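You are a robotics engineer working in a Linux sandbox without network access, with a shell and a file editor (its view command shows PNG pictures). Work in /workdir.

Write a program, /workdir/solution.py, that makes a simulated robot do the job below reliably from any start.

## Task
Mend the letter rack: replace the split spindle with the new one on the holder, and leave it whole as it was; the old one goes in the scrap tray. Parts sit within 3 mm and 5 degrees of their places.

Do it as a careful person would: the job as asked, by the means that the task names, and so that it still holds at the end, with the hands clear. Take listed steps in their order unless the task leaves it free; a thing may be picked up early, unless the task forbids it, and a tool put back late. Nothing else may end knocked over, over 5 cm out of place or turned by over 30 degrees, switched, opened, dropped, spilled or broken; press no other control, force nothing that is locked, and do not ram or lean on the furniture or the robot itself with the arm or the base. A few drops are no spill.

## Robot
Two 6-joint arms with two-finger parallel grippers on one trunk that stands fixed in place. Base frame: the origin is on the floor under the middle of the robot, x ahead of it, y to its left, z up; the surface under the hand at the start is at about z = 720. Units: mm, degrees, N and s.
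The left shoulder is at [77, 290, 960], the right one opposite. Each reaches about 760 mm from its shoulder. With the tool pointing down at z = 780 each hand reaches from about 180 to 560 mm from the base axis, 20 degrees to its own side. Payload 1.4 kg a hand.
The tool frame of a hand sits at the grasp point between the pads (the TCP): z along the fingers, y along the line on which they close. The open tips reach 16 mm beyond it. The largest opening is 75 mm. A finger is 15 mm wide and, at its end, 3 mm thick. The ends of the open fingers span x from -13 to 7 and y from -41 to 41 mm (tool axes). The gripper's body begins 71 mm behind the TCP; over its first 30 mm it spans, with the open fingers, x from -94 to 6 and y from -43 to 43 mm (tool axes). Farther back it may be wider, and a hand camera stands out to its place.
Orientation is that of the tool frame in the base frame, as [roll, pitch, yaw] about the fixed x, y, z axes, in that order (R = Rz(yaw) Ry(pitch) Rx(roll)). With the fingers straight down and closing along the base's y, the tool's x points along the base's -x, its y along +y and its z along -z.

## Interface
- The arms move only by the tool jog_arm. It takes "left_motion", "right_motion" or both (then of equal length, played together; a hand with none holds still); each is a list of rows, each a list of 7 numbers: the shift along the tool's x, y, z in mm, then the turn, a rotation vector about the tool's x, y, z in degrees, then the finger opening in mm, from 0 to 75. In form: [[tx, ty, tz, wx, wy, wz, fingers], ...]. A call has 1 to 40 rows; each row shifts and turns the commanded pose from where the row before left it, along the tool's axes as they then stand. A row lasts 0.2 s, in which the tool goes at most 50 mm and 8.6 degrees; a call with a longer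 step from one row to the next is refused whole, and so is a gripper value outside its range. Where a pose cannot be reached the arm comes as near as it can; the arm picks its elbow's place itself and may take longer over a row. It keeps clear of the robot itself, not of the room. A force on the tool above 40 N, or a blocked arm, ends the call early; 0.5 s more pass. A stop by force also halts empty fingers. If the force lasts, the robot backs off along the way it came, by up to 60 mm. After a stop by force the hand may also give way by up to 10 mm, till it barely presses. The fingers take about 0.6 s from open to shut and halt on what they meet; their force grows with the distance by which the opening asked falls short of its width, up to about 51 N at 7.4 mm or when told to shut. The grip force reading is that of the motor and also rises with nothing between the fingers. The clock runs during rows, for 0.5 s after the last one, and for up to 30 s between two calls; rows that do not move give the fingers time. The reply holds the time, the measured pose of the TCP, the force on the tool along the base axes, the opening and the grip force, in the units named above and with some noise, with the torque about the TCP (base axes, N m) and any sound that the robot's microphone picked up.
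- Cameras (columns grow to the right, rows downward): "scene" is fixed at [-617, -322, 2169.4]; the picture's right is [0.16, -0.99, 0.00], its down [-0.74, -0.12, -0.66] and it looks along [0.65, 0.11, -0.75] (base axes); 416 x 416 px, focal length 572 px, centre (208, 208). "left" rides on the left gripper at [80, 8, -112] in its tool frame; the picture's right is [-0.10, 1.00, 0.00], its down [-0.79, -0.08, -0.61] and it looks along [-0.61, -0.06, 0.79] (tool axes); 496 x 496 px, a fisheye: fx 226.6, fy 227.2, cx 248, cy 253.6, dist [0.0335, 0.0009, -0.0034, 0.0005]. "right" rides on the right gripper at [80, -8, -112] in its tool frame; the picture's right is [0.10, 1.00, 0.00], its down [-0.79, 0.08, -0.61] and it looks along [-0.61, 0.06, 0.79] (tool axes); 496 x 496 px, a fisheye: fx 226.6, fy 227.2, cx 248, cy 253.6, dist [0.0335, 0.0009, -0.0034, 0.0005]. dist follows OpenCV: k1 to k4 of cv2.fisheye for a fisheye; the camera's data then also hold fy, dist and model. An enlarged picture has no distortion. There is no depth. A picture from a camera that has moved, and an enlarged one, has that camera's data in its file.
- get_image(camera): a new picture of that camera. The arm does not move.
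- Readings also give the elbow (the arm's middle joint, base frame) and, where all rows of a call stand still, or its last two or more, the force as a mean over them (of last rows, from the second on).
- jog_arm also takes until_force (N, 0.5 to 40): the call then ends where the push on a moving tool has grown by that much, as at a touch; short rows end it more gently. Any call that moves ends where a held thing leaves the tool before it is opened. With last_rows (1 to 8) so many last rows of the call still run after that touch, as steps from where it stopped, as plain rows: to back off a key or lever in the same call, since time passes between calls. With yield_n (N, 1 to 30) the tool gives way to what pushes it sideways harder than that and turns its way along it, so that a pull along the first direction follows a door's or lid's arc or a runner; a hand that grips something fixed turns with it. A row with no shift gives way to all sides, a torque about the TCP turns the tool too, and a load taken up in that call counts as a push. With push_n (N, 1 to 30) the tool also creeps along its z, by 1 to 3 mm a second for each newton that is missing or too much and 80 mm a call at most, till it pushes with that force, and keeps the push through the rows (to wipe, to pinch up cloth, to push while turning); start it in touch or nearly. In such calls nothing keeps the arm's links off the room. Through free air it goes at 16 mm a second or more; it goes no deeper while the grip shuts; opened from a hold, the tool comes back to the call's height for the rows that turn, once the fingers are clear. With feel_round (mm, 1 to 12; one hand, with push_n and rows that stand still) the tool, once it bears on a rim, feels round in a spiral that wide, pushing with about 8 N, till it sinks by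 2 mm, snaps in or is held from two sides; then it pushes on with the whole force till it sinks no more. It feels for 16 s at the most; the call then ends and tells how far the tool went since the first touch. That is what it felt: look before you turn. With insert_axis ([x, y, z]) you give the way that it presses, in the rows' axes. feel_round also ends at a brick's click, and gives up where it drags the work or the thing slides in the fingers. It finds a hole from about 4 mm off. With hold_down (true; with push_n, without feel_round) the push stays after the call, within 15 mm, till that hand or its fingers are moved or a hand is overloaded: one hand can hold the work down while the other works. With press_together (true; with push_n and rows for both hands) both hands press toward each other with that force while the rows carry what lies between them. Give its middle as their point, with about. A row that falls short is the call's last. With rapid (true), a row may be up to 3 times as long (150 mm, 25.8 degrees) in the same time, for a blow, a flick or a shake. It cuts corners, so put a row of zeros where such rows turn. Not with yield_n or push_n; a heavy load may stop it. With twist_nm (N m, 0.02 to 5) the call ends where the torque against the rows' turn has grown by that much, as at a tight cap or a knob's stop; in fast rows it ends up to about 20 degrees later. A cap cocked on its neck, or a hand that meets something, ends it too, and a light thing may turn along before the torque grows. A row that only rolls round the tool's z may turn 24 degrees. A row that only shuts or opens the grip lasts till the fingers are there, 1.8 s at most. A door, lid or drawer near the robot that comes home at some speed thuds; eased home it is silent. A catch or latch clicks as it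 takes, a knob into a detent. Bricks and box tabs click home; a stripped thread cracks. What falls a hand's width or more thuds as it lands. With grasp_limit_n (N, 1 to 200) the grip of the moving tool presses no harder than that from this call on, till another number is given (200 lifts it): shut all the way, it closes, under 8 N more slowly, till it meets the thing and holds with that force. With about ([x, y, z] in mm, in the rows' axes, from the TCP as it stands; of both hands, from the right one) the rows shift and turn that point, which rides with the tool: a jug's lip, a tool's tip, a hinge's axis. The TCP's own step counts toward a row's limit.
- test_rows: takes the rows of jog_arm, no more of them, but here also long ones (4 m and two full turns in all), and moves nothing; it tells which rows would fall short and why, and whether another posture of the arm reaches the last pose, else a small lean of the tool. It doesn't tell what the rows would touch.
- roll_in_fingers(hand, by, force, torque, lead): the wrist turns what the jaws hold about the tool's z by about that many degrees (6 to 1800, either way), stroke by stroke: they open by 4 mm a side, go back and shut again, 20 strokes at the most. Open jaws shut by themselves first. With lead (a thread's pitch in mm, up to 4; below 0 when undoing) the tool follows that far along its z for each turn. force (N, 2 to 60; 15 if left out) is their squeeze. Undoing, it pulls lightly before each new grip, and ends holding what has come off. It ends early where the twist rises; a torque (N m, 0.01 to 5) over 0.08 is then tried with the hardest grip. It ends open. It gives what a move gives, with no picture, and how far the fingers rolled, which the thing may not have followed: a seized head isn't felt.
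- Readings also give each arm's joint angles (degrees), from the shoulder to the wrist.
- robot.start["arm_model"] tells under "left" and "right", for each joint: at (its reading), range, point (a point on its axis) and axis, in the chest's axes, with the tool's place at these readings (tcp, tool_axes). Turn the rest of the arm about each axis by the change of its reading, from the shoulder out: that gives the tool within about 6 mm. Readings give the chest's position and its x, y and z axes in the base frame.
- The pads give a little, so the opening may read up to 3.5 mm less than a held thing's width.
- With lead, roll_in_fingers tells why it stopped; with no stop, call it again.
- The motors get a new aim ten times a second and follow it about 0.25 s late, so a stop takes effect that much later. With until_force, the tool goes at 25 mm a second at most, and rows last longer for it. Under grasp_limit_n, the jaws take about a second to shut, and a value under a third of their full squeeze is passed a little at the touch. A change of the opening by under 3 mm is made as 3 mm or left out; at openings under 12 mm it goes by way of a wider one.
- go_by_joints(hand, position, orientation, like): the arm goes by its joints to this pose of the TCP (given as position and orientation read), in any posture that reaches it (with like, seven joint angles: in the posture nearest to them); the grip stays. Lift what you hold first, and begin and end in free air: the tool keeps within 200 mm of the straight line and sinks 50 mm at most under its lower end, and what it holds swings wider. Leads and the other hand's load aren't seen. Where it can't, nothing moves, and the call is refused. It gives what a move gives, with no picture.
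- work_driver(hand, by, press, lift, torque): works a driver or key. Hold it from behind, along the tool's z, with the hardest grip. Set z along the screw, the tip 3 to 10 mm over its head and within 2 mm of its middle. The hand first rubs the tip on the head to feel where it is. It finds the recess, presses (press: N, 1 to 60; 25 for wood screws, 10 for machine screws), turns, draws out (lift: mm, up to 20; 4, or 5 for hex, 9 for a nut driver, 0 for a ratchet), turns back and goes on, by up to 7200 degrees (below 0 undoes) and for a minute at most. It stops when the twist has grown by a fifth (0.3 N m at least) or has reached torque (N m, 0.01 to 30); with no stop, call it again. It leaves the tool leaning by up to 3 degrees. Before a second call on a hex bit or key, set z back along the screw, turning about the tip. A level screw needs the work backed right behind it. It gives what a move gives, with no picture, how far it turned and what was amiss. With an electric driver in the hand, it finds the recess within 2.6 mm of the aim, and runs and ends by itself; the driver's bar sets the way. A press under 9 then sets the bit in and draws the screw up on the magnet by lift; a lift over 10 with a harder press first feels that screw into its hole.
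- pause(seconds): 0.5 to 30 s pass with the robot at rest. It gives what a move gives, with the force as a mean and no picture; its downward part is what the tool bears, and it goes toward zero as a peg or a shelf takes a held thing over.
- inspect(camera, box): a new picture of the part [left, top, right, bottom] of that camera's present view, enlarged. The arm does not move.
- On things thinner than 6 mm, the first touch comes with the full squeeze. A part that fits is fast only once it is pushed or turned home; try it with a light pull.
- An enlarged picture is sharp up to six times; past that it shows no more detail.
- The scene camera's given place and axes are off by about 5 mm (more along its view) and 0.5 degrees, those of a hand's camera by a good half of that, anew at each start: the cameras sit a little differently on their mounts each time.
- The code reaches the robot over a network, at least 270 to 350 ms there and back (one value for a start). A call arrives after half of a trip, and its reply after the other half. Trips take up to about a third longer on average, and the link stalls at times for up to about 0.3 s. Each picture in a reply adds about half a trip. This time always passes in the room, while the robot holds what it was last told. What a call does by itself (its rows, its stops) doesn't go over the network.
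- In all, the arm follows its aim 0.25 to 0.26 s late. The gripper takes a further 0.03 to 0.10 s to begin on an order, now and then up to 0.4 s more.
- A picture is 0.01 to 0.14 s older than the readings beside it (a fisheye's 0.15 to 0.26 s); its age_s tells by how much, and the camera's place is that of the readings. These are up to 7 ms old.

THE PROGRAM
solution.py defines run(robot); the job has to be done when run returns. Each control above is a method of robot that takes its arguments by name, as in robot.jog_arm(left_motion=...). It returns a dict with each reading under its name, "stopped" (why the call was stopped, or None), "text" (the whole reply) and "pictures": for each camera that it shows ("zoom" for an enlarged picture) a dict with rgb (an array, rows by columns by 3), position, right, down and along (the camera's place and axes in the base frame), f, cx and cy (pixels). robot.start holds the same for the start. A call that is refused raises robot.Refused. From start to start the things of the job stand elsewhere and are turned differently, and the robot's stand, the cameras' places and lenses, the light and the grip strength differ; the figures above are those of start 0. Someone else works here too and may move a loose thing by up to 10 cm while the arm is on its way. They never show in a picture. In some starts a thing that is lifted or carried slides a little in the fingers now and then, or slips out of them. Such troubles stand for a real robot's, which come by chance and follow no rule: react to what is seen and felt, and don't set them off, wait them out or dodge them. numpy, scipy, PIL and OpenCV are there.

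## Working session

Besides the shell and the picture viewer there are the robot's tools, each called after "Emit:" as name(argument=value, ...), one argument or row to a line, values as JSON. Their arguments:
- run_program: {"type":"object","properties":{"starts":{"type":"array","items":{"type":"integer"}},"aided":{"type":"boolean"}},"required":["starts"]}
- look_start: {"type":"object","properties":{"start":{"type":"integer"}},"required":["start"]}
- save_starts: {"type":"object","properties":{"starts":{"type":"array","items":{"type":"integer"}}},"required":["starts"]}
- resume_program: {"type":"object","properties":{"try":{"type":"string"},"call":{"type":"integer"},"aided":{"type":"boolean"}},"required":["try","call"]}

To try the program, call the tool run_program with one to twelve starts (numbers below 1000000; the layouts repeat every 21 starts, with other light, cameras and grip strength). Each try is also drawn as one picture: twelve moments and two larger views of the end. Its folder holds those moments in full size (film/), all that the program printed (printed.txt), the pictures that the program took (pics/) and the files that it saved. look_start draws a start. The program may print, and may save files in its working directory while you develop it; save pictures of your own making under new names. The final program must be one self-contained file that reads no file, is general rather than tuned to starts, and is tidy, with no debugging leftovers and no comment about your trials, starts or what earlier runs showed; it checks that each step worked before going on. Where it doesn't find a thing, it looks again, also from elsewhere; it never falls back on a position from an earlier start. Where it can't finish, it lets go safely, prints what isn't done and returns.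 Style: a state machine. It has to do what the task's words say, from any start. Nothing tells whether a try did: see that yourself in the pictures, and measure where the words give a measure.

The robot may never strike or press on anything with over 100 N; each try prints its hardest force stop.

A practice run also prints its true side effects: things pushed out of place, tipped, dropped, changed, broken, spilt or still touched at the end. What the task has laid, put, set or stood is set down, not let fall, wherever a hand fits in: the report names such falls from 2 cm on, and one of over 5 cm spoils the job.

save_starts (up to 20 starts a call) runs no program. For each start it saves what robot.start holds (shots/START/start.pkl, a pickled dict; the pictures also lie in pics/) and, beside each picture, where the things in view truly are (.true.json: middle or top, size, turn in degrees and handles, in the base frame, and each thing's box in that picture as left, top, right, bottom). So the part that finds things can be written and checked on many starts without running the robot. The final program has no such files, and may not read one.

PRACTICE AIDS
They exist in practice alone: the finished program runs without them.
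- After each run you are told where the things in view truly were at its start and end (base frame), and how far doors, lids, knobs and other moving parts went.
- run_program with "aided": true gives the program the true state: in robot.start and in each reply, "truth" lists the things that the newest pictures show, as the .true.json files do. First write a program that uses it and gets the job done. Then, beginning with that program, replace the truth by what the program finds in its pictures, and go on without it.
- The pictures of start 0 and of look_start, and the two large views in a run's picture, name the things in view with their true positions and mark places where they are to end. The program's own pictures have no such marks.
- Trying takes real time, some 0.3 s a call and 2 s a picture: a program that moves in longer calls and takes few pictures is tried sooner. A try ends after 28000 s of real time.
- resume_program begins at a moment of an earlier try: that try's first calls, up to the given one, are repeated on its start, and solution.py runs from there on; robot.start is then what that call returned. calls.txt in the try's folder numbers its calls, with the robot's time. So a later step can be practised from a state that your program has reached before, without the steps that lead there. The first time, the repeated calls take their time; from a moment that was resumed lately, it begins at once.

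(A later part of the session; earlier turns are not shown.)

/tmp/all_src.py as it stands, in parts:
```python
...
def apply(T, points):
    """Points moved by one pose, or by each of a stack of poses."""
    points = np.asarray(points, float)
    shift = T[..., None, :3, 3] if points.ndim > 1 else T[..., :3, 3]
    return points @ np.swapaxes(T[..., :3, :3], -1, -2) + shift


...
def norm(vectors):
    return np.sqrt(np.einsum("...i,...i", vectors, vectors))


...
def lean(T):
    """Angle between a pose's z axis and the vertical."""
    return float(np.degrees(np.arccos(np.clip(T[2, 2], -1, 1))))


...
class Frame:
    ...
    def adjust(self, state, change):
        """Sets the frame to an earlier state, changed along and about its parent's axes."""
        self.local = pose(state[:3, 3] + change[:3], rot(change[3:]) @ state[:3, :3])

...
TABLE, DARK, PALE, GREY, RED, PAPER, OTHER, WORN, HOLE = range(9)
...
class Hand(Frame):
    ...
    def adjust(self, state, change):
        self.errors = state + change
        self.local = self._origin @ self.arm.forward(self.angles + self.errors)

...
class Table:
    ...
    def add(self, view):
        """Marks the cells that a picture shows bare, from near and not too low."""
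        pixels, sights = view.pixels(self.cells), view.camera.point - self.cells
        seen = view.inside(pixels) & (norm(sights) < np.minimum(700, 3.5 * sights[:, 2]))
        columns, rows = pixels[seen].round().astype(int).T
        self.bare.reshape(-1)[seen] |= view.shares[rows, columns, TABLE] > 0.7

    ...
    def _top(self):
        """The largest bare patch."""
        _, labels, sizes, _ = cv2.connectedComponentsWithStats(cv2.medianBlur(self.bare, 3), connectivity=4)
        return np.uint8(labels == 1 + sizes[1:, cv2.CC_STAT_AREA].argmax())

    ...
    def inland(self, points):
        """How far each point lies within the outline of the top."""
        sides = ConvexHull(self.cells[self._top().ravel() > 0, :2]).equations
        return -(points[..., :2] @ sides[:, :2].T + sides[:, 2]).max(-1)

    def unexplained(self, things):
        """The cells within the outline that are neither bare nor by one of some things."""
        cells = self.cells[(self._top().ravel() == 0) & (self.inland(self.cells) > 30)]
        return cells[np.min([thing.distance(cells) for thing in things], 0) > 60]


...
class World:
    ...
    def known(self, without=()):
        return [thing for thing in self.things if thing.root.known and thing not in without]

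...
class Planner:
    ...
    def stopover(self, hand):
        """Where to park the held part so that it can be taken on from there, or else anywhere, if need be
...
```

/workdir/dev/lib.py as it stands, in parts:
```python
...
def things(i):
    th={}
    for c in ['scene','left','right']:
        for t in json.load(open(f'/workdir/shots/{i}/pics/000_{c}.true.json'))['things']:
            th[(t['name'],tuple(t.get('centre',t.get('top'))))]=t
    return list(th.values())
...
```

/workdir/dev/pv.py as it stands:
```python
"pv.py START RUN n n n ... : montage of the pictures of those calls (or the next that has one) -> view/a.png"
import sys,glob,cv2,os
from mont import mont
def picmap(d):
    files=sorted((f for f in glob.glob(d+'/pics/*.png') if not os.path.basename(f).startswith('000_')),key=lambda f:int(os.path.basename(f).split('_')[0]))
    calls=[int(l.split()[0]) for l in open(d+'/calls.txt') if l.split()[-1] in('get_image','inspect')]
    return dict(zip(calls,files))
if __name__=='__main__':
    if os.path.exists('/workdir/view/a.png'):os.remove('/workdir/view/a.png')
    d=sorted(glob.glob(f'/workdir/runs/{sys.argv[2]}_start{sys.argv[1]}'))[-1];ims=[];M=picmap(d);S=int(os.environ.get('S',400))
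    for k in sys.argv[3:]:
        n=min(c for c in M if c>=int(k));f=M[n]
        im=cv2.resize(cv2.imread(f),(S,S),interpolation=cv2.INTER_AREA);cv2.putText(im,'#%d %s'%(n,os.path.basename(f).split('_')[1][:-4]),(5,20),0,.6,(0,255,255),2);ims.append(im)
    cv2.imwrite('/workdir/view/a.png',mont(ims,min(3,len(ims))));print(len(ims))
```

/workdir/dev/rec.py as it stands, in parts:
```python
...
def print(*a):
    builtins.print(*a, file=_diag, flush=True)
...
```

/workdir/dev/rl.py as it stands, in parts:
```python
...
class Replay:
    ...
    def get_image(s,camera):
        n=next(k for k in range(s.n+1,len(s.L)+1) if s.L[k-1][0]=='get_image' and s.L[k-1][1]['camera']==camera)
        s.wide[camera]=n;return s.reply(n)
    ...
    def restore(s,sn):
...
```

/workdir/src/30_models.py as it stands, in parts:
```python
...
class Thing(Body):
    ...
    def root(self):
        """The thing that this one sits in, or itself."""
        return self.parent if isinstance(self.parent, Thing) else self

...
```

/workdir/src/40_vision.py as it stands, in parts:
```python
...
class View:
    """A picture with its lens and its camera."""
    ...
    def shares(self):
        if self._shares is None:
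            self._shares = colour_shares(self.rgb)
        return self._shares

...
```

```bash
cd /workdir; cat dev/t_nom.py; echo ------; cat dev/t_maps.py; echo ------; cat dev/rl.py; echo -----; cat dev/x_drop.py; echo ----; cat dev/rec.py; cat dev/mk.sh
```

```text
"nominal plans for all layouts"
from layouts import *
import time
for i in range(21):
    W=true_world(i);W.table.bare[:]=1;P=Planner(W);out='%2d'%i
    for h in W.hands:h.local=h.home;h.gap=0
    def move(part,dest):
        global out
        plan=P.transfer(part,P.destination(part) if dest else P.parking(part))
        if not plan: out+=' |%s NOPICK'%part.name[:3];return
        h,g=plan;out+=' |%s %s'%(part.name[:3],desc(h,part.world@g)[:13]);T0=part.world
        h.local=raised(part.world@g,6);part.ride_on(None);part.local=raised(part.local,6);h.hold(part)
        pl=P.destination(part);T=P.set_down(h,pl) if dest else P.stopover(h)
        out+=' > '+(desc(h,T@g)[2:13]+('' if dest else str(T[:2,3].round())) if T is not None else 'NONE')
        h.let_go().sit(None,T if T is not None else T0)
        if dest:part.ride_on(pl.host)
        h.local=h.home
    for k,f in enumerate(W.finials):f.sit(None,pose([200,-500+40*k,720]))
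    move(W.rail,False);move(W.split,True);move(W.new,True);move(W.rail,True)
    print(out,flush=True)
------
"t_maps.py RUN starts: table maps with the places where parts were parked"
from rl import *
ims=[]
for st in map(int,sys.argv[2:]):
    R=Replay(st,sys.argv[1]);W=R.W;sn=[x for x in R.snaps if x['kind'] in('SCRAP','SEEK')][0]
    sn=([x for x in R.snaps if x['kind']=='SCRAP']+[sn])[0];R.restore(sn)
    im=cv2.cvtColor(cv2.resize(np.uint8(60+150*W.table.bare[::-1,::-1]),None,fx=3,fy=3,interpolation=0),8)
    px=lambda p:np.int32(np.stack([650-p[...,1],1000-p[...,0]],-1)*.3)
    for t in W.things:
        if t.root.known:cv2.polylines(im,[cv2.convexHull(px(apply(t.world,t.cloud)))],True,(0,0,255) if isinstance(t,Part) and not t.parent else (255,0,0),2 if t.name=='finial' else 1)
    cv2.putText(im,str(st),(5,20),0,.6,(0,255,255),2);ims.append(im)
cv2.imwrite('/workdir/view/a.png',np.vstack([np.hstack(ims[k:k+4]) for k in range(0,len(ims),4)]))
------
from lib import *
from pv import picmap
import types
def rundir(start,run='*'): return sorted(glob.glob(f'/workdir/runs/{run}_start{start}'))[-1]
class Replay:
    "serves logged pictures; a close-up that was not taken is cut from the last wide picture"
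    def __init__(s,start,run='*'):
        d=rundir(start,run);s.start,s.L,s.snaps=pickle.load(open(d+'/log.pkl','rb'));s.M=picmap(d);s.n=0;s.Refused=KeyError;s.wide={};s.fake=0;s.views=[]
        s.W=World(s)
        for h in s.W.hands:
            if hasattr(h.camera,'balance'):
                for n in [k for k in range(1,len(s.L)+1) if s.L[k-1][0]=='get_image' and s.L[k-1][1]['camera']==h.name][:4]:h.camera.balance(s.reply(n)['pictures'][h.name])
    def reply(s,n):
        r=dict(s.L[n-1][2]);r['pictures']={c:{**p,'rgb':cv2.imread(s.M[n])[:,:,::-1].copy()} for c,p in r['pictures'].items()};return r
    def get_image(s,camera):
        n=next(k for k in range(s.n+1,len(s.L)+1) if s.L[k-1][0]=='get_image' and s.L[k-1][1]['camera']==camera)
        s.wide[camera]=n;return s.reply(n)
    def inspect(s,camera,box):
        n=s.wide[camera];best=None
        for k in range(n+1,len(s.L)+1):
            if s.L[k-1][0] not in('get_image','inspect'):break
            if s.L[k-1][0]=='inspect' and s.L[k-1][1]['camera']==camera:
                e=np.abs(np.array(s.L[k-1][1]['box'])-box).max()
                if e<0.2*(box[2]-box[0]) and (not best or e<best[0]):best=(e,k)
        if best:return s.reply(best[1])
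        s.fake+=1;r=s.reply(n);p=r['pictures'][camera];fr=Frame(picture_pose(p));fr.gains=1;v=View(p,fr);N=496
        c=v.rays(np.array([[(box[0]+box[2])/2,(box[1]+box[3])/2]],float))[0];R=turn_onto(v.camera.world[:3,2],c)@v.camera.world[:3,:3]
        f=N/2/np.tan((box[2]-box[0])/2/p['f']);g=grid(range(N),range(N))[:,::-1]
        px=v.pixels(v.camera.point+np.c_[(g-N/2+.5)/f,np.ones(len(g))]@R.T*100).reshape(N,N,2).astype(np.float32)
        z=dict(position=p['position'],right=p['right'],down=p['down'],along=p['along'],f=f,cx=N/2,cy=N/2)
        # same axes as the wide picture, shifted centre
        A=v.camera.world[:3,:3];cc=A.T@c;cc=cc[:2]/cc[2];f2=f*(A.T@c)[2]**1.5;z.update(f=f2,cx=N/2-cc[0]*f2,cy=N/2-cc[1]*f2)
        px=v.pixels(v.camera.point+np.c_[(g+.5-[z['cx'],z['cy']])/f2,np.ones(len(g))]@A.T*100).reshape(N,N,2).astype(np.float32)
        z['rgb']=cv2.remap(p['rgb'],px[...,0],px[...,1],cv2.INTER_CUBIC);r['pictures']={'zoom':z};return r
    def restore(s,sn):
        W=s.W;s.n=sn['n'];frames=W.things+[h.grip for h in W.hands]
        for h,d in zip(W.hands,sn['hands']):
            h.errors,h.mount.local,h.grip.local,h.calibrated,h.command,h.opening=[d[k] for k in('errors','mount','grip','calibrated','command','opening')];h.held=None
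            k=next((k for k in range(s.n,0,-1) if h.name+'_position' in s.L[k-1][2]),0);h.take(s.L[k-1][2] if k else s.start)
        for k in range(1,s.n+1):
            if s.L[k-1][0]=='get_image':s.wide[s.L[k-1][1]['camera']]=k
        for t,(p,l,k) in zip(W.things,sn['things']):
            t.parent=None if p is None else frames[p];t.local=l;t.known=k;t.hand=None
            if p is not None and p>=len(W.things):t.hand=W.hands[p-len(W.things)];t.hand.held=t
        for t,sp in zip(W.things,sn.get('spreads',[])):t.spread=sp
        W.table.bare=np.unpackbits(sn['bare'])[:W.table.bare.size].reshape(W.table.bare.shape)
        de=lambda a:(W.things if a[0]=='thing' else W.hands)[a[1]] if isinstance(a,tuple) and isinstance(a[0],str) else [de(b) for b in a] if isinstance(a,list) else a
        return [de(a) for a in sn['args']]
    def at(s,n,kind=None):
        "restores the last snapshot taken before call n"
        return s.restore([x for x in s.snaps if x['n']<n and (not kind or x['kind']==kind)][-1])
    def last_view(s,hand):
        return View(s.reply(s.wide[hand.name])['pictures'][hand.name],hand.camera)
def shares(W,f): return ' '.join('%s %d/%d'%(t.name[:3],*f.support(t)) for t in W.things if f.support(t)[1]>3)
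-----


# ---- dev: artificial drops, by opening the fingers for a moment while a part is carried
DROP = dict(rng=None, due={}, count=0)
DROP_P = {'finial': 0.35, 'rail': 0.12, 'split spindle': 0.12, 'new spindle': 0.2}
DROP_MOST = 2
_old_hold = Hand.hold
def _hold(hand, part):
    _old_hold(hand, part)
    if DROP['rng'] is None: DROP['rng'] = np.random.default_rng(int(abs(hand.read[:3, 3]).sum() * 1000) % 99991)
    rng = DROP['rng']; DROP['due'].pop(hand, None)
    if DROP['count'] < DROP_MOST and rng.random() < DROP_P.get(part.name, 0):
        DROP['due'][hand] = dict(z=hand.read[2, 3] + 30, rows=int(rng.uniform(3, 22)), armed=False)
Hand.hold = _hold
_old_rows = Hand.rows
def _rows(hand, commands):
    rows = _old_rows(hand, commands); d = DROP['due'].get(hand)
    if d and hand.held:
        for k, c in enumerate(commands):
            d['armed'] |= c[2, 3] > d['z']
            d['rows'] -= d['armed']
            if d['rows'] <= 0:
                rows += [[0, 0, 0, 0, 0, 0, 0.0] for _ in range(min(40, k + 8) - len(rows))]
                if len(rows) < k + 8: break
                for r in rows[k:k + 3]: r[6] = hand.gap + 10
                print('  trouble: (injected drop of the %s at %s, in rack %s)' % (hand.held.name, (c @ inverse(hand.grasp))[:3, 3].round(), apply(inverse(DROP['world'].rack.world), (c @ inverse(hand.grasp))[:3, 3]).round()))
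                DROP['count'] += 1; del DROP['due'][hand]
                break
        else: d['rows'] -= 4 * d['armed']
    return rows
Hand.rows = _rows
_old_init = World.__init__
def _init(w, robot):
    _old_init(w, robot); DROP['world'] = w
World.__init__ = _init
----


# ---- dev: recorder and diagnostics
import pickle, time, traceback
np.set_printoptions(precision=1, suppress=True, linewidth=200)
import builtins, sys
_diag = open('diag.txt', 'w') if 'OFFLINE' not in globals() else sys.stdout
def print(*a):
    builtins.print(*a, file=_diag, flush=True)
class Recorder:
    def __init__(s, robot):
        s._r = robot; s.start = robot.start; s.Refused = robot.Refused; s.log = []
    def __getattr__(s, name):
        def call(**kw):
            r = getattr(s._r, name)(**kw)
            s.log.append((name, kw, {**r, 'pictures': {c: {k: v for k, v in p.items() if k != 'rgb'} for c, p in r.get('pictures', {}).items()}}))
            extra = [l for l in r['text'].split('\n') if not l.startswith(('left_', 'right_', 'clock', 'chest', 'left joints', 'right joints', 'stops so far'))]
            if extra and name == 'jog_arm': print('    #%d' % len(s.log), extra)
            return r
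        return call
def _wrap(cls, name, after):
    old = getattr(cls, name)
    def new(self, *a, **k):
        ctx = after(self, *a, **k); next(ctx)
        r = old(self, *a, **k)
        try: ctx.send(r)
        except StopIteration: pass
        return r
    setattr(cls, name, new)
def _n(w): return '#%d' % len(w.robot.log)
def _desc(h, T):
    q, room, _ = h.arm.solve(T); z = T[:3, 2]
    return '%s t%.0f az%.0f q6 %.0f room%.0f' % (h.name[0], np.degrees(np.arccos(min(1, -z[2]))), heading(z), q[5], room)
_snaps = []
def _snap(w, kind, *args):
    if not hasattr(w, '_all'): w._all = list(w.things)
    frames = w._all + [h.grip for h in w.hands]
    ref = lambda x: ('thing', w._all.index(x)) if isinstance(x, Thing) else ('hand', w.hands.index(x)) if isinstance(x, Hand) else [ref(y) for y in x] if isinstance(x, list) else x
    _snaps.append(dict(n=len(w.robot.log), kind=kind, args=[ref(a) for a in args], bare=np.packbits(w.table.bare),
        things=[(frames.index(t.parent) if t.parent else None, t.local, t.known) for t in w._all], spreads=[t.spread for t in w._all],
        hands=[dict(errors=h.errors, mount=h.mount.local, grip=h.grip.local, calibrated=h.calibrated, command=h.command, opening=h.opening) for h in w.hands]))
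def _state(name):
    def f(j, part):
        _snap(j.world, name, part); yield
    return f
for _s in State:
    if _s.name != 'CLEAR': _wrap(Job, _s.name.lower(), _state(_s.name))
def _recover(w, hand, thing, area):
    _snap(w, 'recover', hand, thing, area); t = time.process_time()
    r = yield
    print('    %s recover' % _n(w), thing.name, r and (thing.middle, 'in rack', apply(inverse(w.rack.world), thing.middle), 'lean %.0f' % lean(thing.world), 'askew' * (thing.spread == ASKEW), thing.parent and thing.parent.name), '%.0fs' % (time.process_time() - t))
_wrap(World, 'recover', _recover)
def _look(w, hand, wanted, points=None):
    _snap(w, 'look', hand, wanted, points)
    p = hand.point; g = hand.grip.local; P = {t: t.point for t in w.things}
    f = yield
    out = ' '.join('%s%.1f' % (t.name[:3], f.share(t)) + ('(%.0f)' % norm(t.point - P[t]) if t.parent is None and norm(t.point - P[t]) > 2.5 else '') for t in w.things if f.support(t)[1] > 10)
    if hand.held: out += ' held %d/%d' % f.support(hand.held) + ' grip %s %s' % (hand.grip.local[:3, 3] - PADS, rotvec(hand.grip.local))
    print('    %s look %s%s d%s e%s' % (_n(w), hand.name[0], '' if points is None else 'z', hand.point - p, hand.errors), out)
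_wrap(World, 'look', _look)
def _locate(w, hand, view, thing, *a, **k):
    f = yield
    print('    %s locate %s %s' % (_n(w), hand.name[0], thing.name), f and ('%.2f' % f.share(*w.group(thing)), int(f.support(*w.group(thing))[0]), thing.point, round(heading(thing.world[:3, 0])), round(lean(thing.world))))
_wrap(World, 'locate', _locate)
def _survey(w):
    _snap(w, 'survey')
    yield
    print('    %s survey' % _n(w), [(t.name[:4], *t.point[:2].round().tolist(), round(heading(t.world[:3, 0]))) for t in w.things[:4] if t.known], [h.errors for h in w.hands])
_wrap(World, 'survey', _survey)
def _transfer(p, part, places):
    r = yield
    print('    transfer', part.name, r and (_desc(r[0], part.world @ r[1]), 'grasp', r[1][:3, 3], round(180 - lean(r[1]))))
_wrap(Planner, 'transfer', _transfer)
def _travel(m, hand, goal):
    yield
    print('    %s travel' % _n(m.world), _desc(hand, goal), goal[:3, 3].round(), 'off', hand.point - goal[:3, 3])
_wrap(Motion, 'travel', _travel)
def _settle(m, hand, frame, goal, level=True):
    n = len(m.world.robot.log)
    yield
    print('    %s settle %d' % (_n(m.world), len(m.world.robot.log) - n), frame.point - goal[:3, 3], rotvec(frame.world @ inverse(goal)))
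_wrap(Motion, 'settle', _settle)
_trace = []
def _steer(m, hand, frame, goal, rise=None):
    yield
    _trace.append('%.0f:%.1f/%.1f/%.0f' % (frame.point[2] - goal[2, 3], norm((frame.point - goal[:3, 3])[:2]), turn_between(goal, frame.world), hand.lag))
_wrap(Motion, 'steer', _steer)
def _guided(tag):
    def f(m, hand, *a):
        del _trace[:]
        r = yield
        print('    %s %s' % (_n(m.world), tag), r and '%.1f' % r, 'gap', hand.gap, ' '.join(_trace))
    return f
_wrap(Motion, 'lower', _guided('lower')); _wrap(Motion, 'lift', _guided('lift'))
def _press(m, forces):
    yield
    print('    %s push' % _n(m.world), *['%s %.0f moved %s F %s' % (p.hand.name[0], f, p.hand.read[:3, 3] - p.commands([0.])[0][:3, 3], np.array(m.world.robot.log[-1][2][p.hand.name + '_wrist_force'])) for p, f in list(forces.items())[::-1]])
_wrap(Motion, 'press', _press)
def _run(robot): Job(robot).run()
def run(robot):
    rec = Recorder(robot); t0 = time.process_time()
    try: _run(rec)
    except Exception: print(traceback.format_exc()); builtins.print('CRASH')
    finally:
        print('calls', len(rec.log), 'cpu %.0f' % (time.process_time() - t0), 'clock', max([r.get('clock', 0) for _, _, r in rec.log] + [0]))
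        if 'OFFLINE' not in globals(): pickle.dump((robot.start, rec.log, _snaps), open('log.pkl', 'wb'))
#!/bin/bash
# mk.sh            -> final file;  mk.sh rec [extra] -> with recorder
cd /workdir; cat src/*.py > solution.py
for f in "$@"; do cat dev/$f.py >> solution.py; done
python3 -m py_compile solution.py && wc -l solution.py
```

```bash
cd /workdir; cat src/30_models.py; cat dev/judge.py
```

```text
# ----------------------------------------------------------------------------
# The things of the job. The rack's origin is on the table under its middle
# spindle, with x along the rail and y towards the back board.
# ----------------------------------------------------------------------------

TABLE_Z = 720.0
PITCH = 37.0
POST_X = 74.0
RACK_END = 92.4
BASE_TOP = 17.6
SPINDLE_FOOT = 6.0
RAIL_FOOT, RAIL_TOP = 78.0, 90.0
FINIAL_FOOT = 90.2
HOLDER_FOOT = 10.0
TRAY_FLOOR = 4.0
BALL_Z, BALL_R = 15.1, 10.5

HALF_SPINDLE = [(0, 2.4), (3, 4), (12, 4), (12, 6.5), (15, 6.5), (17, 4.6), (21, 7.2), (25, 4.6), (38, 7.25)]
SPINDLE = HALF_SPINDLE + [(42, 7.5)] + [(84 - z, r) for z, r in HALF_SPINDLE[::-1]]
POST = [(z + SPINDLE_FOOT, r) for z, r in SPINDLE[3:-2]] + [(100, 4), (102, 2.8)]
FINIAL = [(0, 8.2), (2.4, 8.8), (6.3, 6.7)] + [
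    (BALL_Z + BALL_R * np.sin(a), BALL_R * np.cos(a)) for a in np.radians(np.linspace(-45, 90, 10))]
ALL_ROUND = flat_poses([(0, 0)], range(0, 360, 15), 0)

# How far a thing may be off from where it is taken to be: mm along and degrees about x, y and z.
STEADY, FLAT, ASKEW = (2, 2, 0, 0, 0, 2), (5, 5, 0, 0, 0, 5), (5, 5, 5, 6, 6, 5)


class Thing(Body):
    """Something on the table. rests lists how it can lie: a pose, and the yaw after which it looks alike."""

    def __init__(self, name, solids, rests, margin=0.0):
        super().__init__(name, solids)
        self.rests = rests
        self.margin = margin
        self.known = False
        self.spread = STEADY

    @property
    def root(self):
        """The thing that this one sits in, or itself."""
        return self.parent if isinstance(self.parent, Thing) else self

    def sit(self, host, seat):
        self.parent, self.local, self.known = host, seat, True

    def lose(self):
        self.ride_on(None)
        self.known = False


def upright(period):
    return [(np.eye(4), period)]


def make_rack():
    board = [(x, 103.5 - 19.6 * (x / 84.8) ** 2) for x in np.linspace(-84.8, 84.8, 13)]
    board += [(-84.8, BASE_TOP), (84.8, BASE_TOP)]
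    return Thing("rack", [Block.box((-RACK_END, RACK_END), (-15.5, 72), (0, BASE_TOP), DARK),
                          Block([(x, y, z) for x, z in board for y in (57.7, 67.2)], DARK),
                          Turned(POST, DARK, -POST_X), Turned(POST, DARK, POST_X)], upright(360))


def make_holder():
    return Thing("holder", [Block.box((-29.75, 29.75), (-29.75, 29.75), (0, 21.8), PALE)], upright(90))


def make_tray():
    x, y = 74.5, 59.3
    walls = [((-x, x), (side * y, side * (y - 3))) for side in (1, -1)]
    walls += [((side * x, side * (x - 3)), (-y, y)) for side in (1, -1)]
    floor = Block.box((1 - x, x - 1), (1 - y, y - 1), (0, TRAY_FLOOR), RED)
    return Thing("tray", [floor] + [Block.box(xs, ys, (TRAY_FLOOR, 21.3), RED) for xs, ys in walls], upright(180))


def make_leaflet():
    board, foot = [(-96, 0), (-92, 0), (55, 265), (58, 263)], [(-92, 0), (96, 0), (96, 3), (-90, 3)]
    solids = [Block([(x, y, z) for x in (-210, 210) for y, z in section], PAPER) for section in (board, foot)]
    return Thing("leaflet", solids, upright(360), margin=15.0)


def grasp_pose(point, rotation, pad):
    """The tool pose that has its point pad at a point."""
    return pose(np.array(point) - rotation @ pad, rotation)


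class Part(Thing):
    """Something to be handled.

    grasps are (cost, tool pose) in the part's frame, lays (cost, rotation) in which it may be let go on a floor,
    symmetries the poses in which it is the same, and depth how far it slides into its seat.
    """

    def __init__(self, name, solids, rests, grasps, lays, symmetries, depth):
        super().__init__(name, solids, [])
        self.grasps, self.lays, self.symmetries, self.depth = grasps, lays, symmetries, depth
        self.rests = [(self.resting(rotation), period) for rotation, period in rests]
        self.hand, self.origin, self.fallen = None, None, False
        self.spread = FLAT
        size = self.box[1] - self.box[0]
        self.axis = size.argmax()
        reach = np.eye(3)[self.axis] * (size.max() - size[1]) / 2
        centres = np.linspace(self.centre - reach, self.centre + reach, 2 + int(size.max() / 10))
        self.spheres = np.c_[centres, np.full(len(centres), size[1] / 2)]

    def resting(self, rotation):
        """The pose, so turned, in which the part touches the floor with its middle over the origin."""
        middle = rotation @ self.centre
        return pose([-middle[0], -middle[1], -(self.cloud @ rotation[2]).min()], rotation)

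    def settled(self, T):
        """The pose in which the part comes to rest on the table when it is let go in a pose."""
        ups = np.concatenate([(rest @ self.symmetries)[:, 2, :3] for rest, _ in self.rests]) @ T[:3, :3].T
        rotation = turn_onto(ups[ups[:, 2].argmax()], UP) @ T[:3, :3]
        return pose([*apply(T, self.centre)[:2], TABLE_Z]) @ self.resting(rotation)

    def alike(self, T):
        """Of the poses that look like a pose, the one turned least from how the part was last."""
        poses = T @ self.symmetries
        return poses[turn_between(poses, self.world).argmin()]

    def laid(self, spots, lays):
        """The poses, and their costs, of the part in some lays at some level poses."""
        poses = spots[:, None] @ np.array([self.resting(rotation) for _, rotation in lays])
        return poses.reshape(-1, 4, 4), np.tile([float(cost) for cost, _ in lays], len(spots))

    def seen_from(self, grasp):
        """The part's outermost points in the tool frame of a grasp."""
        return apply(inverse(grasp), self.cloud)

    def width(self, grasp):
        return np.ptp(self.seen_from(grasp)[:, 1])

    def opening(self, grasp):
        """The fingers' gap for taking or leaving the part; a narrow one if it has fallen and may lie hemmed in."""
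        return round(self.width(grasp) + (8 if self.fallen else 15))


def every_way(cost, rotation, period=360):
    """Lays that differ only in yaw."""
    return [(cost, rot([0, 0, yaw]) @ rotation) for yaw in range(0, period, 30)]


def awkward(tilt, least, most):
    """The cost of a grasp whose tilt is of use only for a part that has fallen."""
    return 0.0 if least <= tilt <= most else 3.0


def make_finial():
    """If the finial lies hemmed in, it is taken slantwise or end to end, which will do to move it clear."""
    grasps = [(min((tilt / 50) ** 2, 4) + awkward(tilt, -24, 96) + abs(aside) / 40 + 0.4 * (20 < tilt < 50) + cost,
               grasp_pose([0, 0, BALL_Z], hand_rotation(0, tilt) @ rot([aside, 0, 0]), [-2.5, 0, depth]))
              for tilt in range(-132, 144, 12) for aside in (-10, 0, 10) for cost, depth in ((0, 8.5), (3, 11))]
    for slant, roll in itertools.product((-75, -50, -30, 30, 50, 75), range(0, 360, 20)):
        across = rot([slant, 0, 0]) @ hand_rotation(0, roll)
        foot = np.abs(BALL_Z * across[2, 1]) + FINIAL[0][1] * np.cos(np.radians(slant))
        grasps += [(10, grasp_pose([0, 0, BALL_Z], across, [-2, np.sign(across[2, 1]) * (foot - BALL_R) / 2, 10.5]))]
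    rests = [(np.eye(3), 0), (rot([0, 82.3, 0]), 360)]
    lays = [(0, np.eye(3))] + every_way(6, rests[1][0])
    return Part("finial", [Turned(FINIAL, PALE)], rests, grasps, lays, ALL_ROUND, depth=12)


def make_spindle(name, colour):
    grips = [(0.0, 63, [-2, 0, 8.5]), (0.3, 63, [-1, 0, 11]), (0.4, 77, [-2, 0, 9]), (2, 77, [-1, 0, 12]),
             (2, 42, [-1, 0, 11])]
    grasps = [(cost + min(((tilt - 25) / 50) ** 2, 3) + awkward(tilt, -20, 90),
               grasp_pose([0, 0, height], hand_rotation(0, tilt), pad))
              for tilt in range(-130, 150, 10) for cost, height, pad in grips]
    lays = [lay for slope in (0, 15, 25, 35) for lay in every_way((slope / 25) ** 2, rot([0, 90 - slope, 0]))]
    symmetries = np.concatenate([ALL_ROUND, pose([0, 0, 84], rot([0, 180, 0])) @ ALL_ROUND])
    return Part(name, [Turned(SPINDLE, colour)], [(lays[0][1], 180)], grasps, lays, symmetries, depth=12)


def make_rail():
    """If the rail lies on its side, it is taken by its faces and let go tipped over, so that it settles flat."""
    grasps = [((tilt / 45) ** 2 + abs(x) / 80 + (abs(x) > 50) + awkward(tilt, -20, 50),
               grasp_pose([x, 0, 2.5], hand_rotation(0, tilt), [-4.8 if tilt < 0 else 6.4, 0, 16]))
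              for tilt in range(-30, 60, 10) for x in (-84, -65, -45, -25, -5, 15, 35, 55, 76) if x + tilt < 100]
    on_side, symmetries = pose([0, -1.5, 6], rot([-90, 0, 0])), flat_poses([(0, 0)], (0, 180), 0)
    grasps += [(cost + 2, on_side @ spin @ grasp) for cost, grasp in grasps for spin in symmetries]
    rests = [(np.eye(3), 180), (rot([90, 0, 0]), 360)]
    lays = every_way(0, np.eye(3), 180) + every_way(3, rot([40, 0, 0]))
    holes = [Turned([(0.09, 4.5), (11.86, 4.5)], HOLE, x) for x in PITCH * np.arange(-2, 3)]
    return Part("rail", [Block.box((-88.9, 88.9), (-9.85, 9.85), (0.1, 11.85), DARK), *holes], rests,
                grasps, lays, symmetries, depth=24)


# ----------------------------------------------------------------------------
# The robot's own shape
# ----------------------------------------------------------------------------

# A finger's sections: z, the x of its back, and the y of its inner and outer face.
FINGER = np.array([(-54, -71, 4, 26.2), (-15, -33.3, 1.3, 9.2), (-5, -24.2, 0.5, 6.4), (3, -17, 0, 5.1),
                   (16, -4.8, 0, 2.8)])
FINGER_FRONT = 6.4


def finger_solids(side):
    rings = [[(x, side * y, z) for x in (FINGER_FRONT, back) for y in faces] for z, back, *faces in FINGER]
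    return [Block(a + b, GREY) for a, b in zip(rings, rings[1:])]


def palm_solids():
    """The gripper behind its fingers: carriage and motor."""
    return [Block.box((-92, FINGER_FRONT), (-45, 45), (-82, -53), GREY),
            Block.box((-76, -14), (-30, 30), (-200, -82), GREY)]


def make_trunk():
    """The beam that carries the arms, with their shoulders."""
    shoulders = [Block.box((25, 125), (y - 50, y + 50), (880, 1020), GREY) for y in (-290, 290)]
    return Thing("trunk", [Block.box((-100, 155), (-420, 420), (820, 880), GREY), *shoulders], [], margin=10.0)


@functools.lru_cache
def tool_spheres(opening, side):
    """Spheres (x, y, z, radius) that fill a hand, the more amply the farther they are from its tips."""
    spheres = []
    for z in (14.6, 10, 4, -3, -11, -20, -31, -44):
        back, inner, outer = (np.interp(z, FINGER[:, 0], column) for column in FINGER.T[1:])
        radius, y = (outer - inner) / 2, (opening + inner + outer) / 2
        count = 2 + int((FINGER_FRONT - back) / (2 * radius + 6))
        spheres += [(x, sign * y, z, radius + (14.6 - z) / 20) for sign in (1, -1)
                    for x in np.linspace(back + radius, FINGER_FRONT - radius, count)]
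    spheres += [(x, y, -77, 26) for x, y in grid((-76, -44, -12), (-27, 0, 27))]
    spheres += [(-44, 0, z, 38) for z in (-110, -140)]
    spheres += [(x, 8 * side, -118, radius) for x, radius in ((5, 15), (30, 15), (55, 15), (82, 24))]
    return np.array(spheres)


"judge.py RUN : end state by the newest truth of each aided try"
import pickle,glob,sys,numpy as np
for d in sorted(glob.glob('/workdir/runs/%s_start*'%sys.argv[1]),key=lambda d:int(d.split('start')[1])):
    st,L,sn=pickle.load(open(d+'/log.pkl','rb'));th={}
    for name,kw,r in L:
        now={}
        for t in r.get('truth') or []:now.setdefault(t['name'],[]).append(t)
            if len(v)>=dict([('spindle',3),('ball finial',2)]).get(k,1):th[k]=v
    rk=th['letter rack'][0];a=np.radians(rk['yaw']);R=np.array([[np.cos(a),np.sin(a),0],[-np.sin(a),np.cos(a),0],[0,0,1]])
    loc=lambda t:R@(np.array(t['centre'])-rk['centre'])+[0,28.25,52]
    worst=0;tilt=0
    for k,goals in (('spindle',[(-37,0,48),(0,0,48),(37,0,48)]),('top rail',[(0,0,84)]),('ball finial',[(-74,0,103),(74,0,103)])):
        for g in goals:
            e,t=min((np.linalg.norm(loc(t)-g),t['tilt']) for t in th[k]);worst=max(worst,e);tilt=max(tilt,min(t,180-t))
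    sp=th['split spindle'][0];tr=th['scrap tray'][0]
    print(d.split('/')[-1],'worst %.1f tilt %d'%(worst,tilt),'rail tilt',th['top rail'][0]['tilt'],'yaw',(th['top rail'][0]['yaw']-rk['yaw']+180)%360-180,'split',np.subtract(sp['centre'],tr['centre']),'OK' if worst<3 and np.linalg.norm(np.subtract(sp['centre'],tr['centre']))<70 else 'FAILED')
```

```bash
cd /workdir/dev; cat > t_pk.py <<'EOF'
"t_pk.py RUN starts: parking with the maps rebuilt by the present code"
from rl import *
import time
ims=[]
for st in map(int,sys.argv[2:]):
    R=Replay(st,sys.argv[1]);W=R.W;P=Planner(W);bare=np.zeros_like(W.table.bare);out='%d'%st;marks=[]
    for i,sn in enumerate(R.snaps):
        if sn['kind']=='SCRAP':break
        nxt=R.snaps[i+1]
        if sn['kind'] in('survey','look'):
            args=R.restore(sn);hands=W.hands if sn['kind']=='survey' else [args[0]]
            pics={}
            for h in hands:
                pics[h]=R.get_image(h.name)['pictures'][h.name]
            # corrected hand: take the errors of the next snapshot
            for h,d in zip(W.hands,nxt['hands']):h.adjust(d['errors'],0.)
            W.table.bare=bare
            for h in hands:
                if nxt['hands'][W.hands.index(h)]['calibrated']:W.table.add(View(pics[h],h.camera))
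        if sn['kind']=='PARK':
            part,=R.restore(sn);W.table.bare=bare;t=time.time()
            T=P.stopover(part.hand)
            if T is None: out+=' | %s NONE'%part.name;continue
            m=apply(T,part.centre);marks.append((part,T))
            reach=min(norm(m[:2]-h.arm.base[:2]) for h in W.hands)
            out+=' | %s %s lean%.0f in%.0f reach%.0f unex%d %.1fs'%(part.name[:3],m[:2].round(),lean(T),W.table.inland(m),reach,len(W.table.unexplained(W.known([part]))),time.time()-t)
    print(out,flush=True)
    im=cv2.cvtColor(cv2.resize(np.uint8(60+70*bare[::-1,::-1]+80*W.table._top()[::-1,::-1]),None,fx=3,fy=3,interpolation=0),8)
    px=lambda p:np.int32(np.stack([650-p[...,1],1000-p[...,0]],-1)*.3)
    for c in W.table.unexplained(W.known()):cv2.circle(im,tuple(px(c).tolist()),1,(0,200,200),-1)
    for t in W.things[:4]:
        if t.root.known:cv2.polylines(im,[cv2.convexHull(px(apply(t.world,t.cloud)))],True,(255,0,0),1)
    for t,T in marks:cv2.polylines(im,[cv2.convexHull(px(apply(T,t.cloud)))],True,(0,0,255),2)
    cv2.putText(im,str(st),(5,20),0,.6,(0,255,255),2);ims.append(im)
while len(ims)%3:ims.append(ims[0]*0)
cv2.imwrite('/workdir/view/%s.png'%os.environ.get('O','a'),np.vstack([np.hstack(ims[k:k+3]) for k in range(0,len(ims),3)]))
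EOF
(O=a python3 t_pk.py 029 70 71 72 73 74 75 > /tmp/pa.txt 2>&1 & O=b python3 t_pk.py 029 76 77 78 79 80 81 > /tmp/pb.txt 2>&1; wait); cat /tmp/pa.txt /tmp/pb.txt
```

```text
70 | fin [475. 175.] lean0 in194 reach433 unex258 0.7s | fin [ 425. -100.] lean0 in150 reach416 unex130 0.7s | rai [400. 300.] lean0 in117 reach340 unex105 0.7s
71 | fin [475. 150.] lean0 in330 reach441 unex174 0.6s | fin [ 475. -100.] lean0 in159 reach461 unex143 0.6s | rai [275. 400.] lean0 in155 reach237 unex107 0.6s
72 | fin [300.  75.] lean0 in146 reach329 unex88 0.7s | fin [ 500. -150.] lean0 in145 reach465 unex70 0.5s | rai [ 500. -225.] lean0 in95 reach446 unex70 0.6s | rai [ 500. -225.] lean0 in95 reach446 unex70 0.6s
73 | fin [325.  75.] lean0 in160 reach348 unex201 0.7s | fin [ 500. -150.] lean0 in127 reach465 unex69 0.5s | rai [275.  25.] lean0 in91 reach349 unex65 0.7s
74 | fin [400.  25.] lean0 in187 reach437 unex100 0.6s | fin [ 550. -300.] lean0 in61 reach490 unex55 0.6s | rai [ 500. -250.] lean0 in99 reach443 unex54 0.6s
75 | fin [ 475. -125.] lean0 in138 reach450 unex370 0.5s | fin [475. -50.] lean0 in192 reach484 unex152 0.6s | rai [325. 400.] lean0 in205 reach283 unex109 0.7s
Traceback (most recent call last):
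  File "/workdir/dev/t_pk.py", line 9, in <module>
    nxt=R.snaps[i+1]
        ~~~~~~~^^^^^
IndexError: list index out of range
```

```bash
cd /workdir/dev; sed -i "s/        if sn\['kind'\]=='SCRAP':break/        if sn['kind']=='SCRAP' or i+1==len(R.snaps):break/" t_pk.py; O=b python3 t_pk.py 029 76 77 78 79 80 81; cd ..; python3 -c "
import cv2,numpy as np
cv2.imwrite('view/a.png',np.vstack([cv2.imread('view/a.png'),cv2.imread('view/b.png')]))"
```

```text
76 | fin [275.  75.] lean0 in129 reach312 unex207 0.7s
77 | fin [350.  25.] lean0 in74 reach400 unex12 0.7s | fin [ 400. -150.] lean0 in232 reach372 unex12 0.6s | rai [ 325. -225.] lean0 in205 reach275 unex0 0.6s
78 | fin [ 375. -150.] lean0 in165 reach349 unex75 0.7s | fin [450.  75.] lean0 in163 reach450 unex75 0.6s | rai [500. 225.] lean0 in95 reach446 unex71 0.6s
79 | fin [ 500. -325.] lean0 in192 reach441 unex6 0.5s | fin [ 475. -300.] lean0 in168 reach415 unex5 0.5s | rai [ 475. -375.] lean0 in167 reach422 unex5 0.6s
80 | fin [600. 275.] lean0 in79 reach541 unex11 0.6s | fin [425. -75.] lean0 in195 reach429 unex0 0.6s | rai [375. -75.] lean0 in157 reach387 unex0 0.7s
81 | fin [525. 400.] lean0 in165 reach475 unex79 0.5s | fin [500. 350.] lean0 in141 reach443 unex73 0.5s | rai [400. 175.] lean0 in175 reach362 unex578 0.7s
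```

View /workdir/view/a.png

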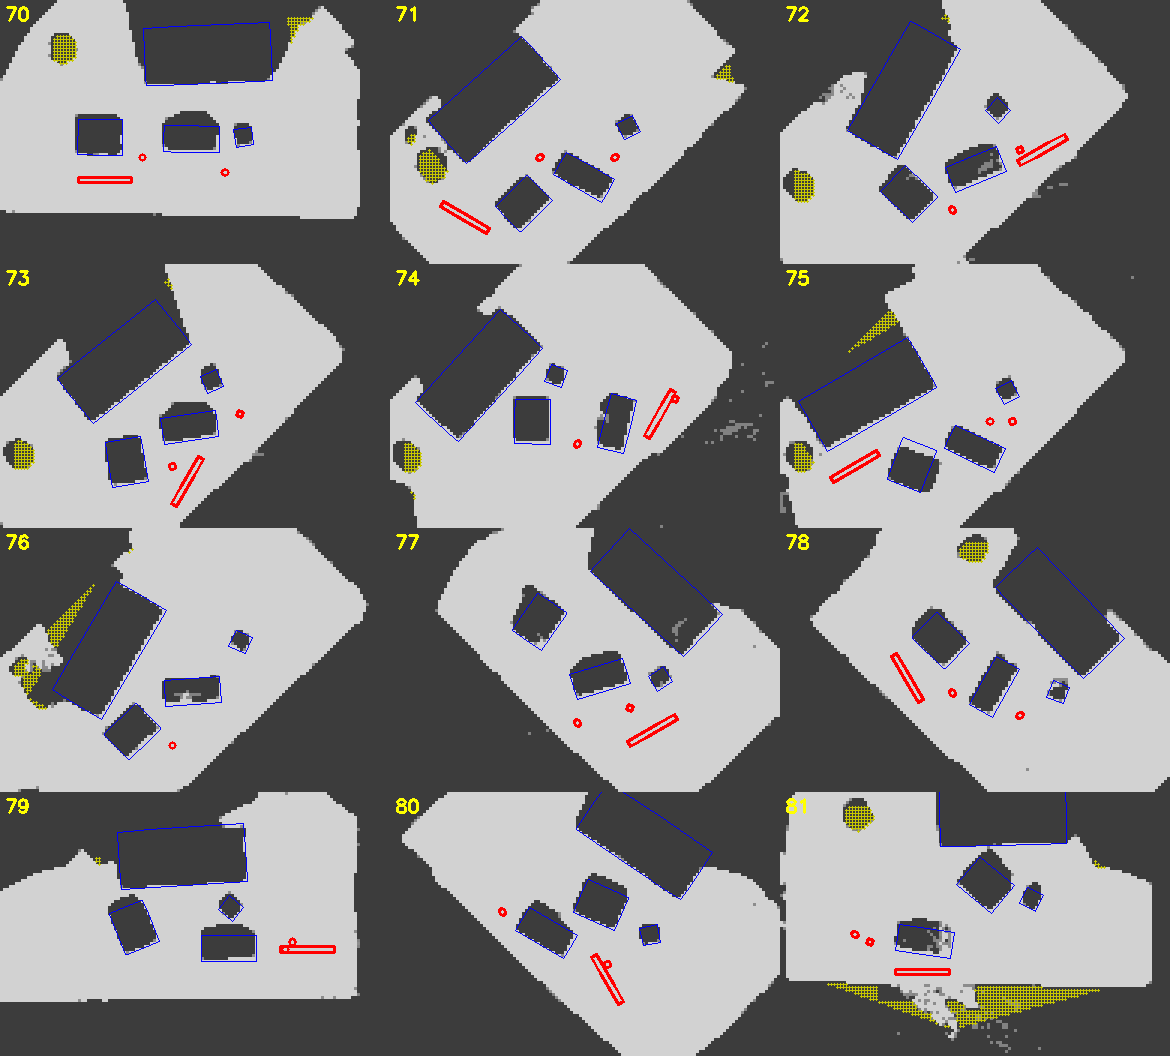

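```bash
cd /workdir/dev; cat > t_81.py <<'EOF'
from rl import *
st=int(sys.argv[1]);R=Replay(st,'029');W=R.W;ims=[]
for i,sn in enumerate(R.snaps[:-1]):
    if sn['kind']=='SCRAP':break
    nxt=R.snaps[i+1]
    if sn['kind']=='look':
        h=R.restore(sn)[0];p=R.get_image(h.name)['pictures'][h.name]
        h.adjust(nxt['hands'][W.hands.index(h)]['errors'],0.);W.table.bare[:]=0;v=View(p,h.camera);W.table.add(v)
        n=W.table.bare[W.table.cells[:,0].reshape(W.table.bare.shape)<330].sum();print(sn['n'],n)
        if n>60:ims.append(np.hstack([p['rgb'][:,:,::-1],np.repeat(np.uint8(255*v.shares[...,TABLE:TABLE+1]),3,2)]))
cv2.imwrite('/workdir/view/a.png',np.vstack(ims[:2]))
EOF
python3 t_81.py 81; sed -n 1,110p ../src/40_vision.py
```

```text
18 0
20 0
34 1
36 0
60 0
65 0
67 0
82 0
84 0
104 0
108 0
117 0
122 0
127 0
129 0
144 0
146 1
167 0
171 39
173 45
198 77
205 1
207 5
228 0
232 9
234 1
260 34
# ----------------------------------------------------------------------------
# Seeing: colours, and fitting the solids' outlines to pictures
# ----------------------------------------------------------------------------

# Colour, then mean and spread of its tones. Most colours are the warmer the deeper they lie in the shade.
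PALETTE = [
    (TABLE, (-0.30, -0.03, 4.5), (0.09, 0.09, 0.45)),
    (TABLE, (-0.28, -0.05, 3.7), (0.10, 0.15, 0.35)),
    (DARK, (0.21, -0.16, 4.1), (0.08, 0.09, 0.45)),
    (DARK, (0.32, -0.31, 3.7), (0.09, 0.10, 0.50)),
    (DARK, (0.43, -0.50, 3.1), (0.11, 0.13, 0.50)),
    (PALE, (0.10, -0.30, 4.9), (0.06, 0.10, 0.40)),
    (PALE, (0.13, -0.40, 4.1), (0.07, 0.12, 0.50)),
    (GREY, (0.0, -0.03, 3.8), (0.06, 0.08, 0.55)),
    (GREY, (0.03, -0.20, 3.1), (0.08, 0.12, 0.45)),
    (RED, (0.90, -0.22, 4.1), (0.20, 0.15, 0.45)),
    (RED, (0.58, -0.10, 4.3), (0.15, 0.08, 0.40)),
    (PAPER, (0.03, -0.05, 5.2), (0.05, 0.07, 0.30)),
    (OTHER, (0.12, -0.70, 4.7), (0.07, 0.15, 0.45)),
    (OTHER, (-0.30, -0.55, 4.4), (0.15, 0.20, 0.60)),
]


def tones(rgb):
    """log(red / green), log(blue / green) and log(brightness) of each pixel."""
    logs = np.log(rgb + 2.0)
    return np.stack([logs[..., 0] - logs[..., 1], logs[..., 2] - logs[..., 1], logs.mean(-1)], -1)


def colour_shares(rgb):
    """How likely each pixel is to show each colour. Worn wood looks like several of them, a hole like any."""
    values, shares = tones(rgb), np.zeros(rgb.shape[:-1] + (HOLE + 1,), np.float32)
    for colour, mean, spread in PALETTE:
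        off = (((values - np.float32(mean)) / np.float32(spread)) ** 2).sum(-1)
        shares[..., colour] += (1 + off / 8) ** -5.5 / np.prod(spread)
    shares /= shares.sum(-1, keepdims=True)
    shares[..., WORN] = shares[..., GREY] + shares[..., PAPER] + shares[..., PALE] / 2 + shares[..., DARK] / 4
    shares[..., HOLE] = 1
    return shares


class Camera(Frame):
    """A camera's frame, with the gains that take out its colour cast."""

    def __init__(self, local, parent):
        super().__init__(local, parent)
        self.gains, self.casts = np.ones(3, np.float32), []

    def balance(self, picture):
        """Sets the gains by the table top, as this picture and the earlier ones show it."""
        rgb = np.float32(picture["rgb"][::8, ::8])
        table = rgb[colour_shares(rgb * self.gains)[..., TABLE] > 0.7]
        if len(table) > 100:
            self.casts.append(np.median(tones(table), 0) - PALETTE[0][1])
            red, blue, _ = np.median(self.casts, 0)
            self.gains = np.exp(-np.float32([red, 0, blue]))


def picture_pose(picture):
    return pose(picture["position"], nearest_rotation([picture["right"], picture["down"], picture["along"]]))


class View:
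    """A picture with its lens and its camera."""

    def __init__(self, picture, camera):
        self.camera = camera
        self.rgb = cv2.GaussianBlur(np.float32(picture["rgb"]) * camera.gains, (0, 0), 0.7)
        self.size = self.rgb.shape[0]
        self.focal = np.array([picture["f"], picture.get("fy", picture["f"])])
        self.centre = np.array([picture["cx"], picture["cy"]]) - 0.5
        self.dist = picture["dist"] if picture.get("model") == "fisheye" else None
        self._shares = None

    @property
    def shares(self):
        if self._shares is None:
            self._shares = colour_shares(self.rgb)
        return self._shares

    def _bend(self, angle):
        return angle * np.polyval([*self.dist[::-1], 1], angle * angle)

    def pixels(self, points):
        """Where points of the base frame show."""
        points = apply(inverse(self.camera.world), points)
        if self.dist is None:
            flat = points[..., :2] / np.maximum(points[..., 2:], 1e-3)
        else:
            angle = np.arctan2(norm(points[..., :2]), points[..., 2])
            flat = unit(points[..., :2]) * self._bend(np.minimum(angle, 1.5))[..., None]
        return flat * self.focal + self.centre

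    def rays(self, pixels):
        flat = (pixels - self.centre) / self.focal
        if self.dist is None:
            rays = unit(np.concatenate([flat, np.ones_like(flat[..., :1])], -1))
        else:
            angles = np.linspace(0, 1.6, 200)
            angle = np.interp(norm(flat), self._bend(angles), angles)[..., None]
            rays = np.concatenate([unit(flat) * np.sin(angle), np.cos(angle)], -1)
        return rays @ self.camera.world[:3, :3].T

    def inside(self, pixels, margin=2.0):
        ok = ((pixels > margin) & (pixels < self.size - 1 - margin)).all(-1)
        if self.dist is not None:
            ok &= norm(pixels - self.centre) < 0.52 * self.size - margin
        return ok

    def cast(self, bodies, pixels):
```

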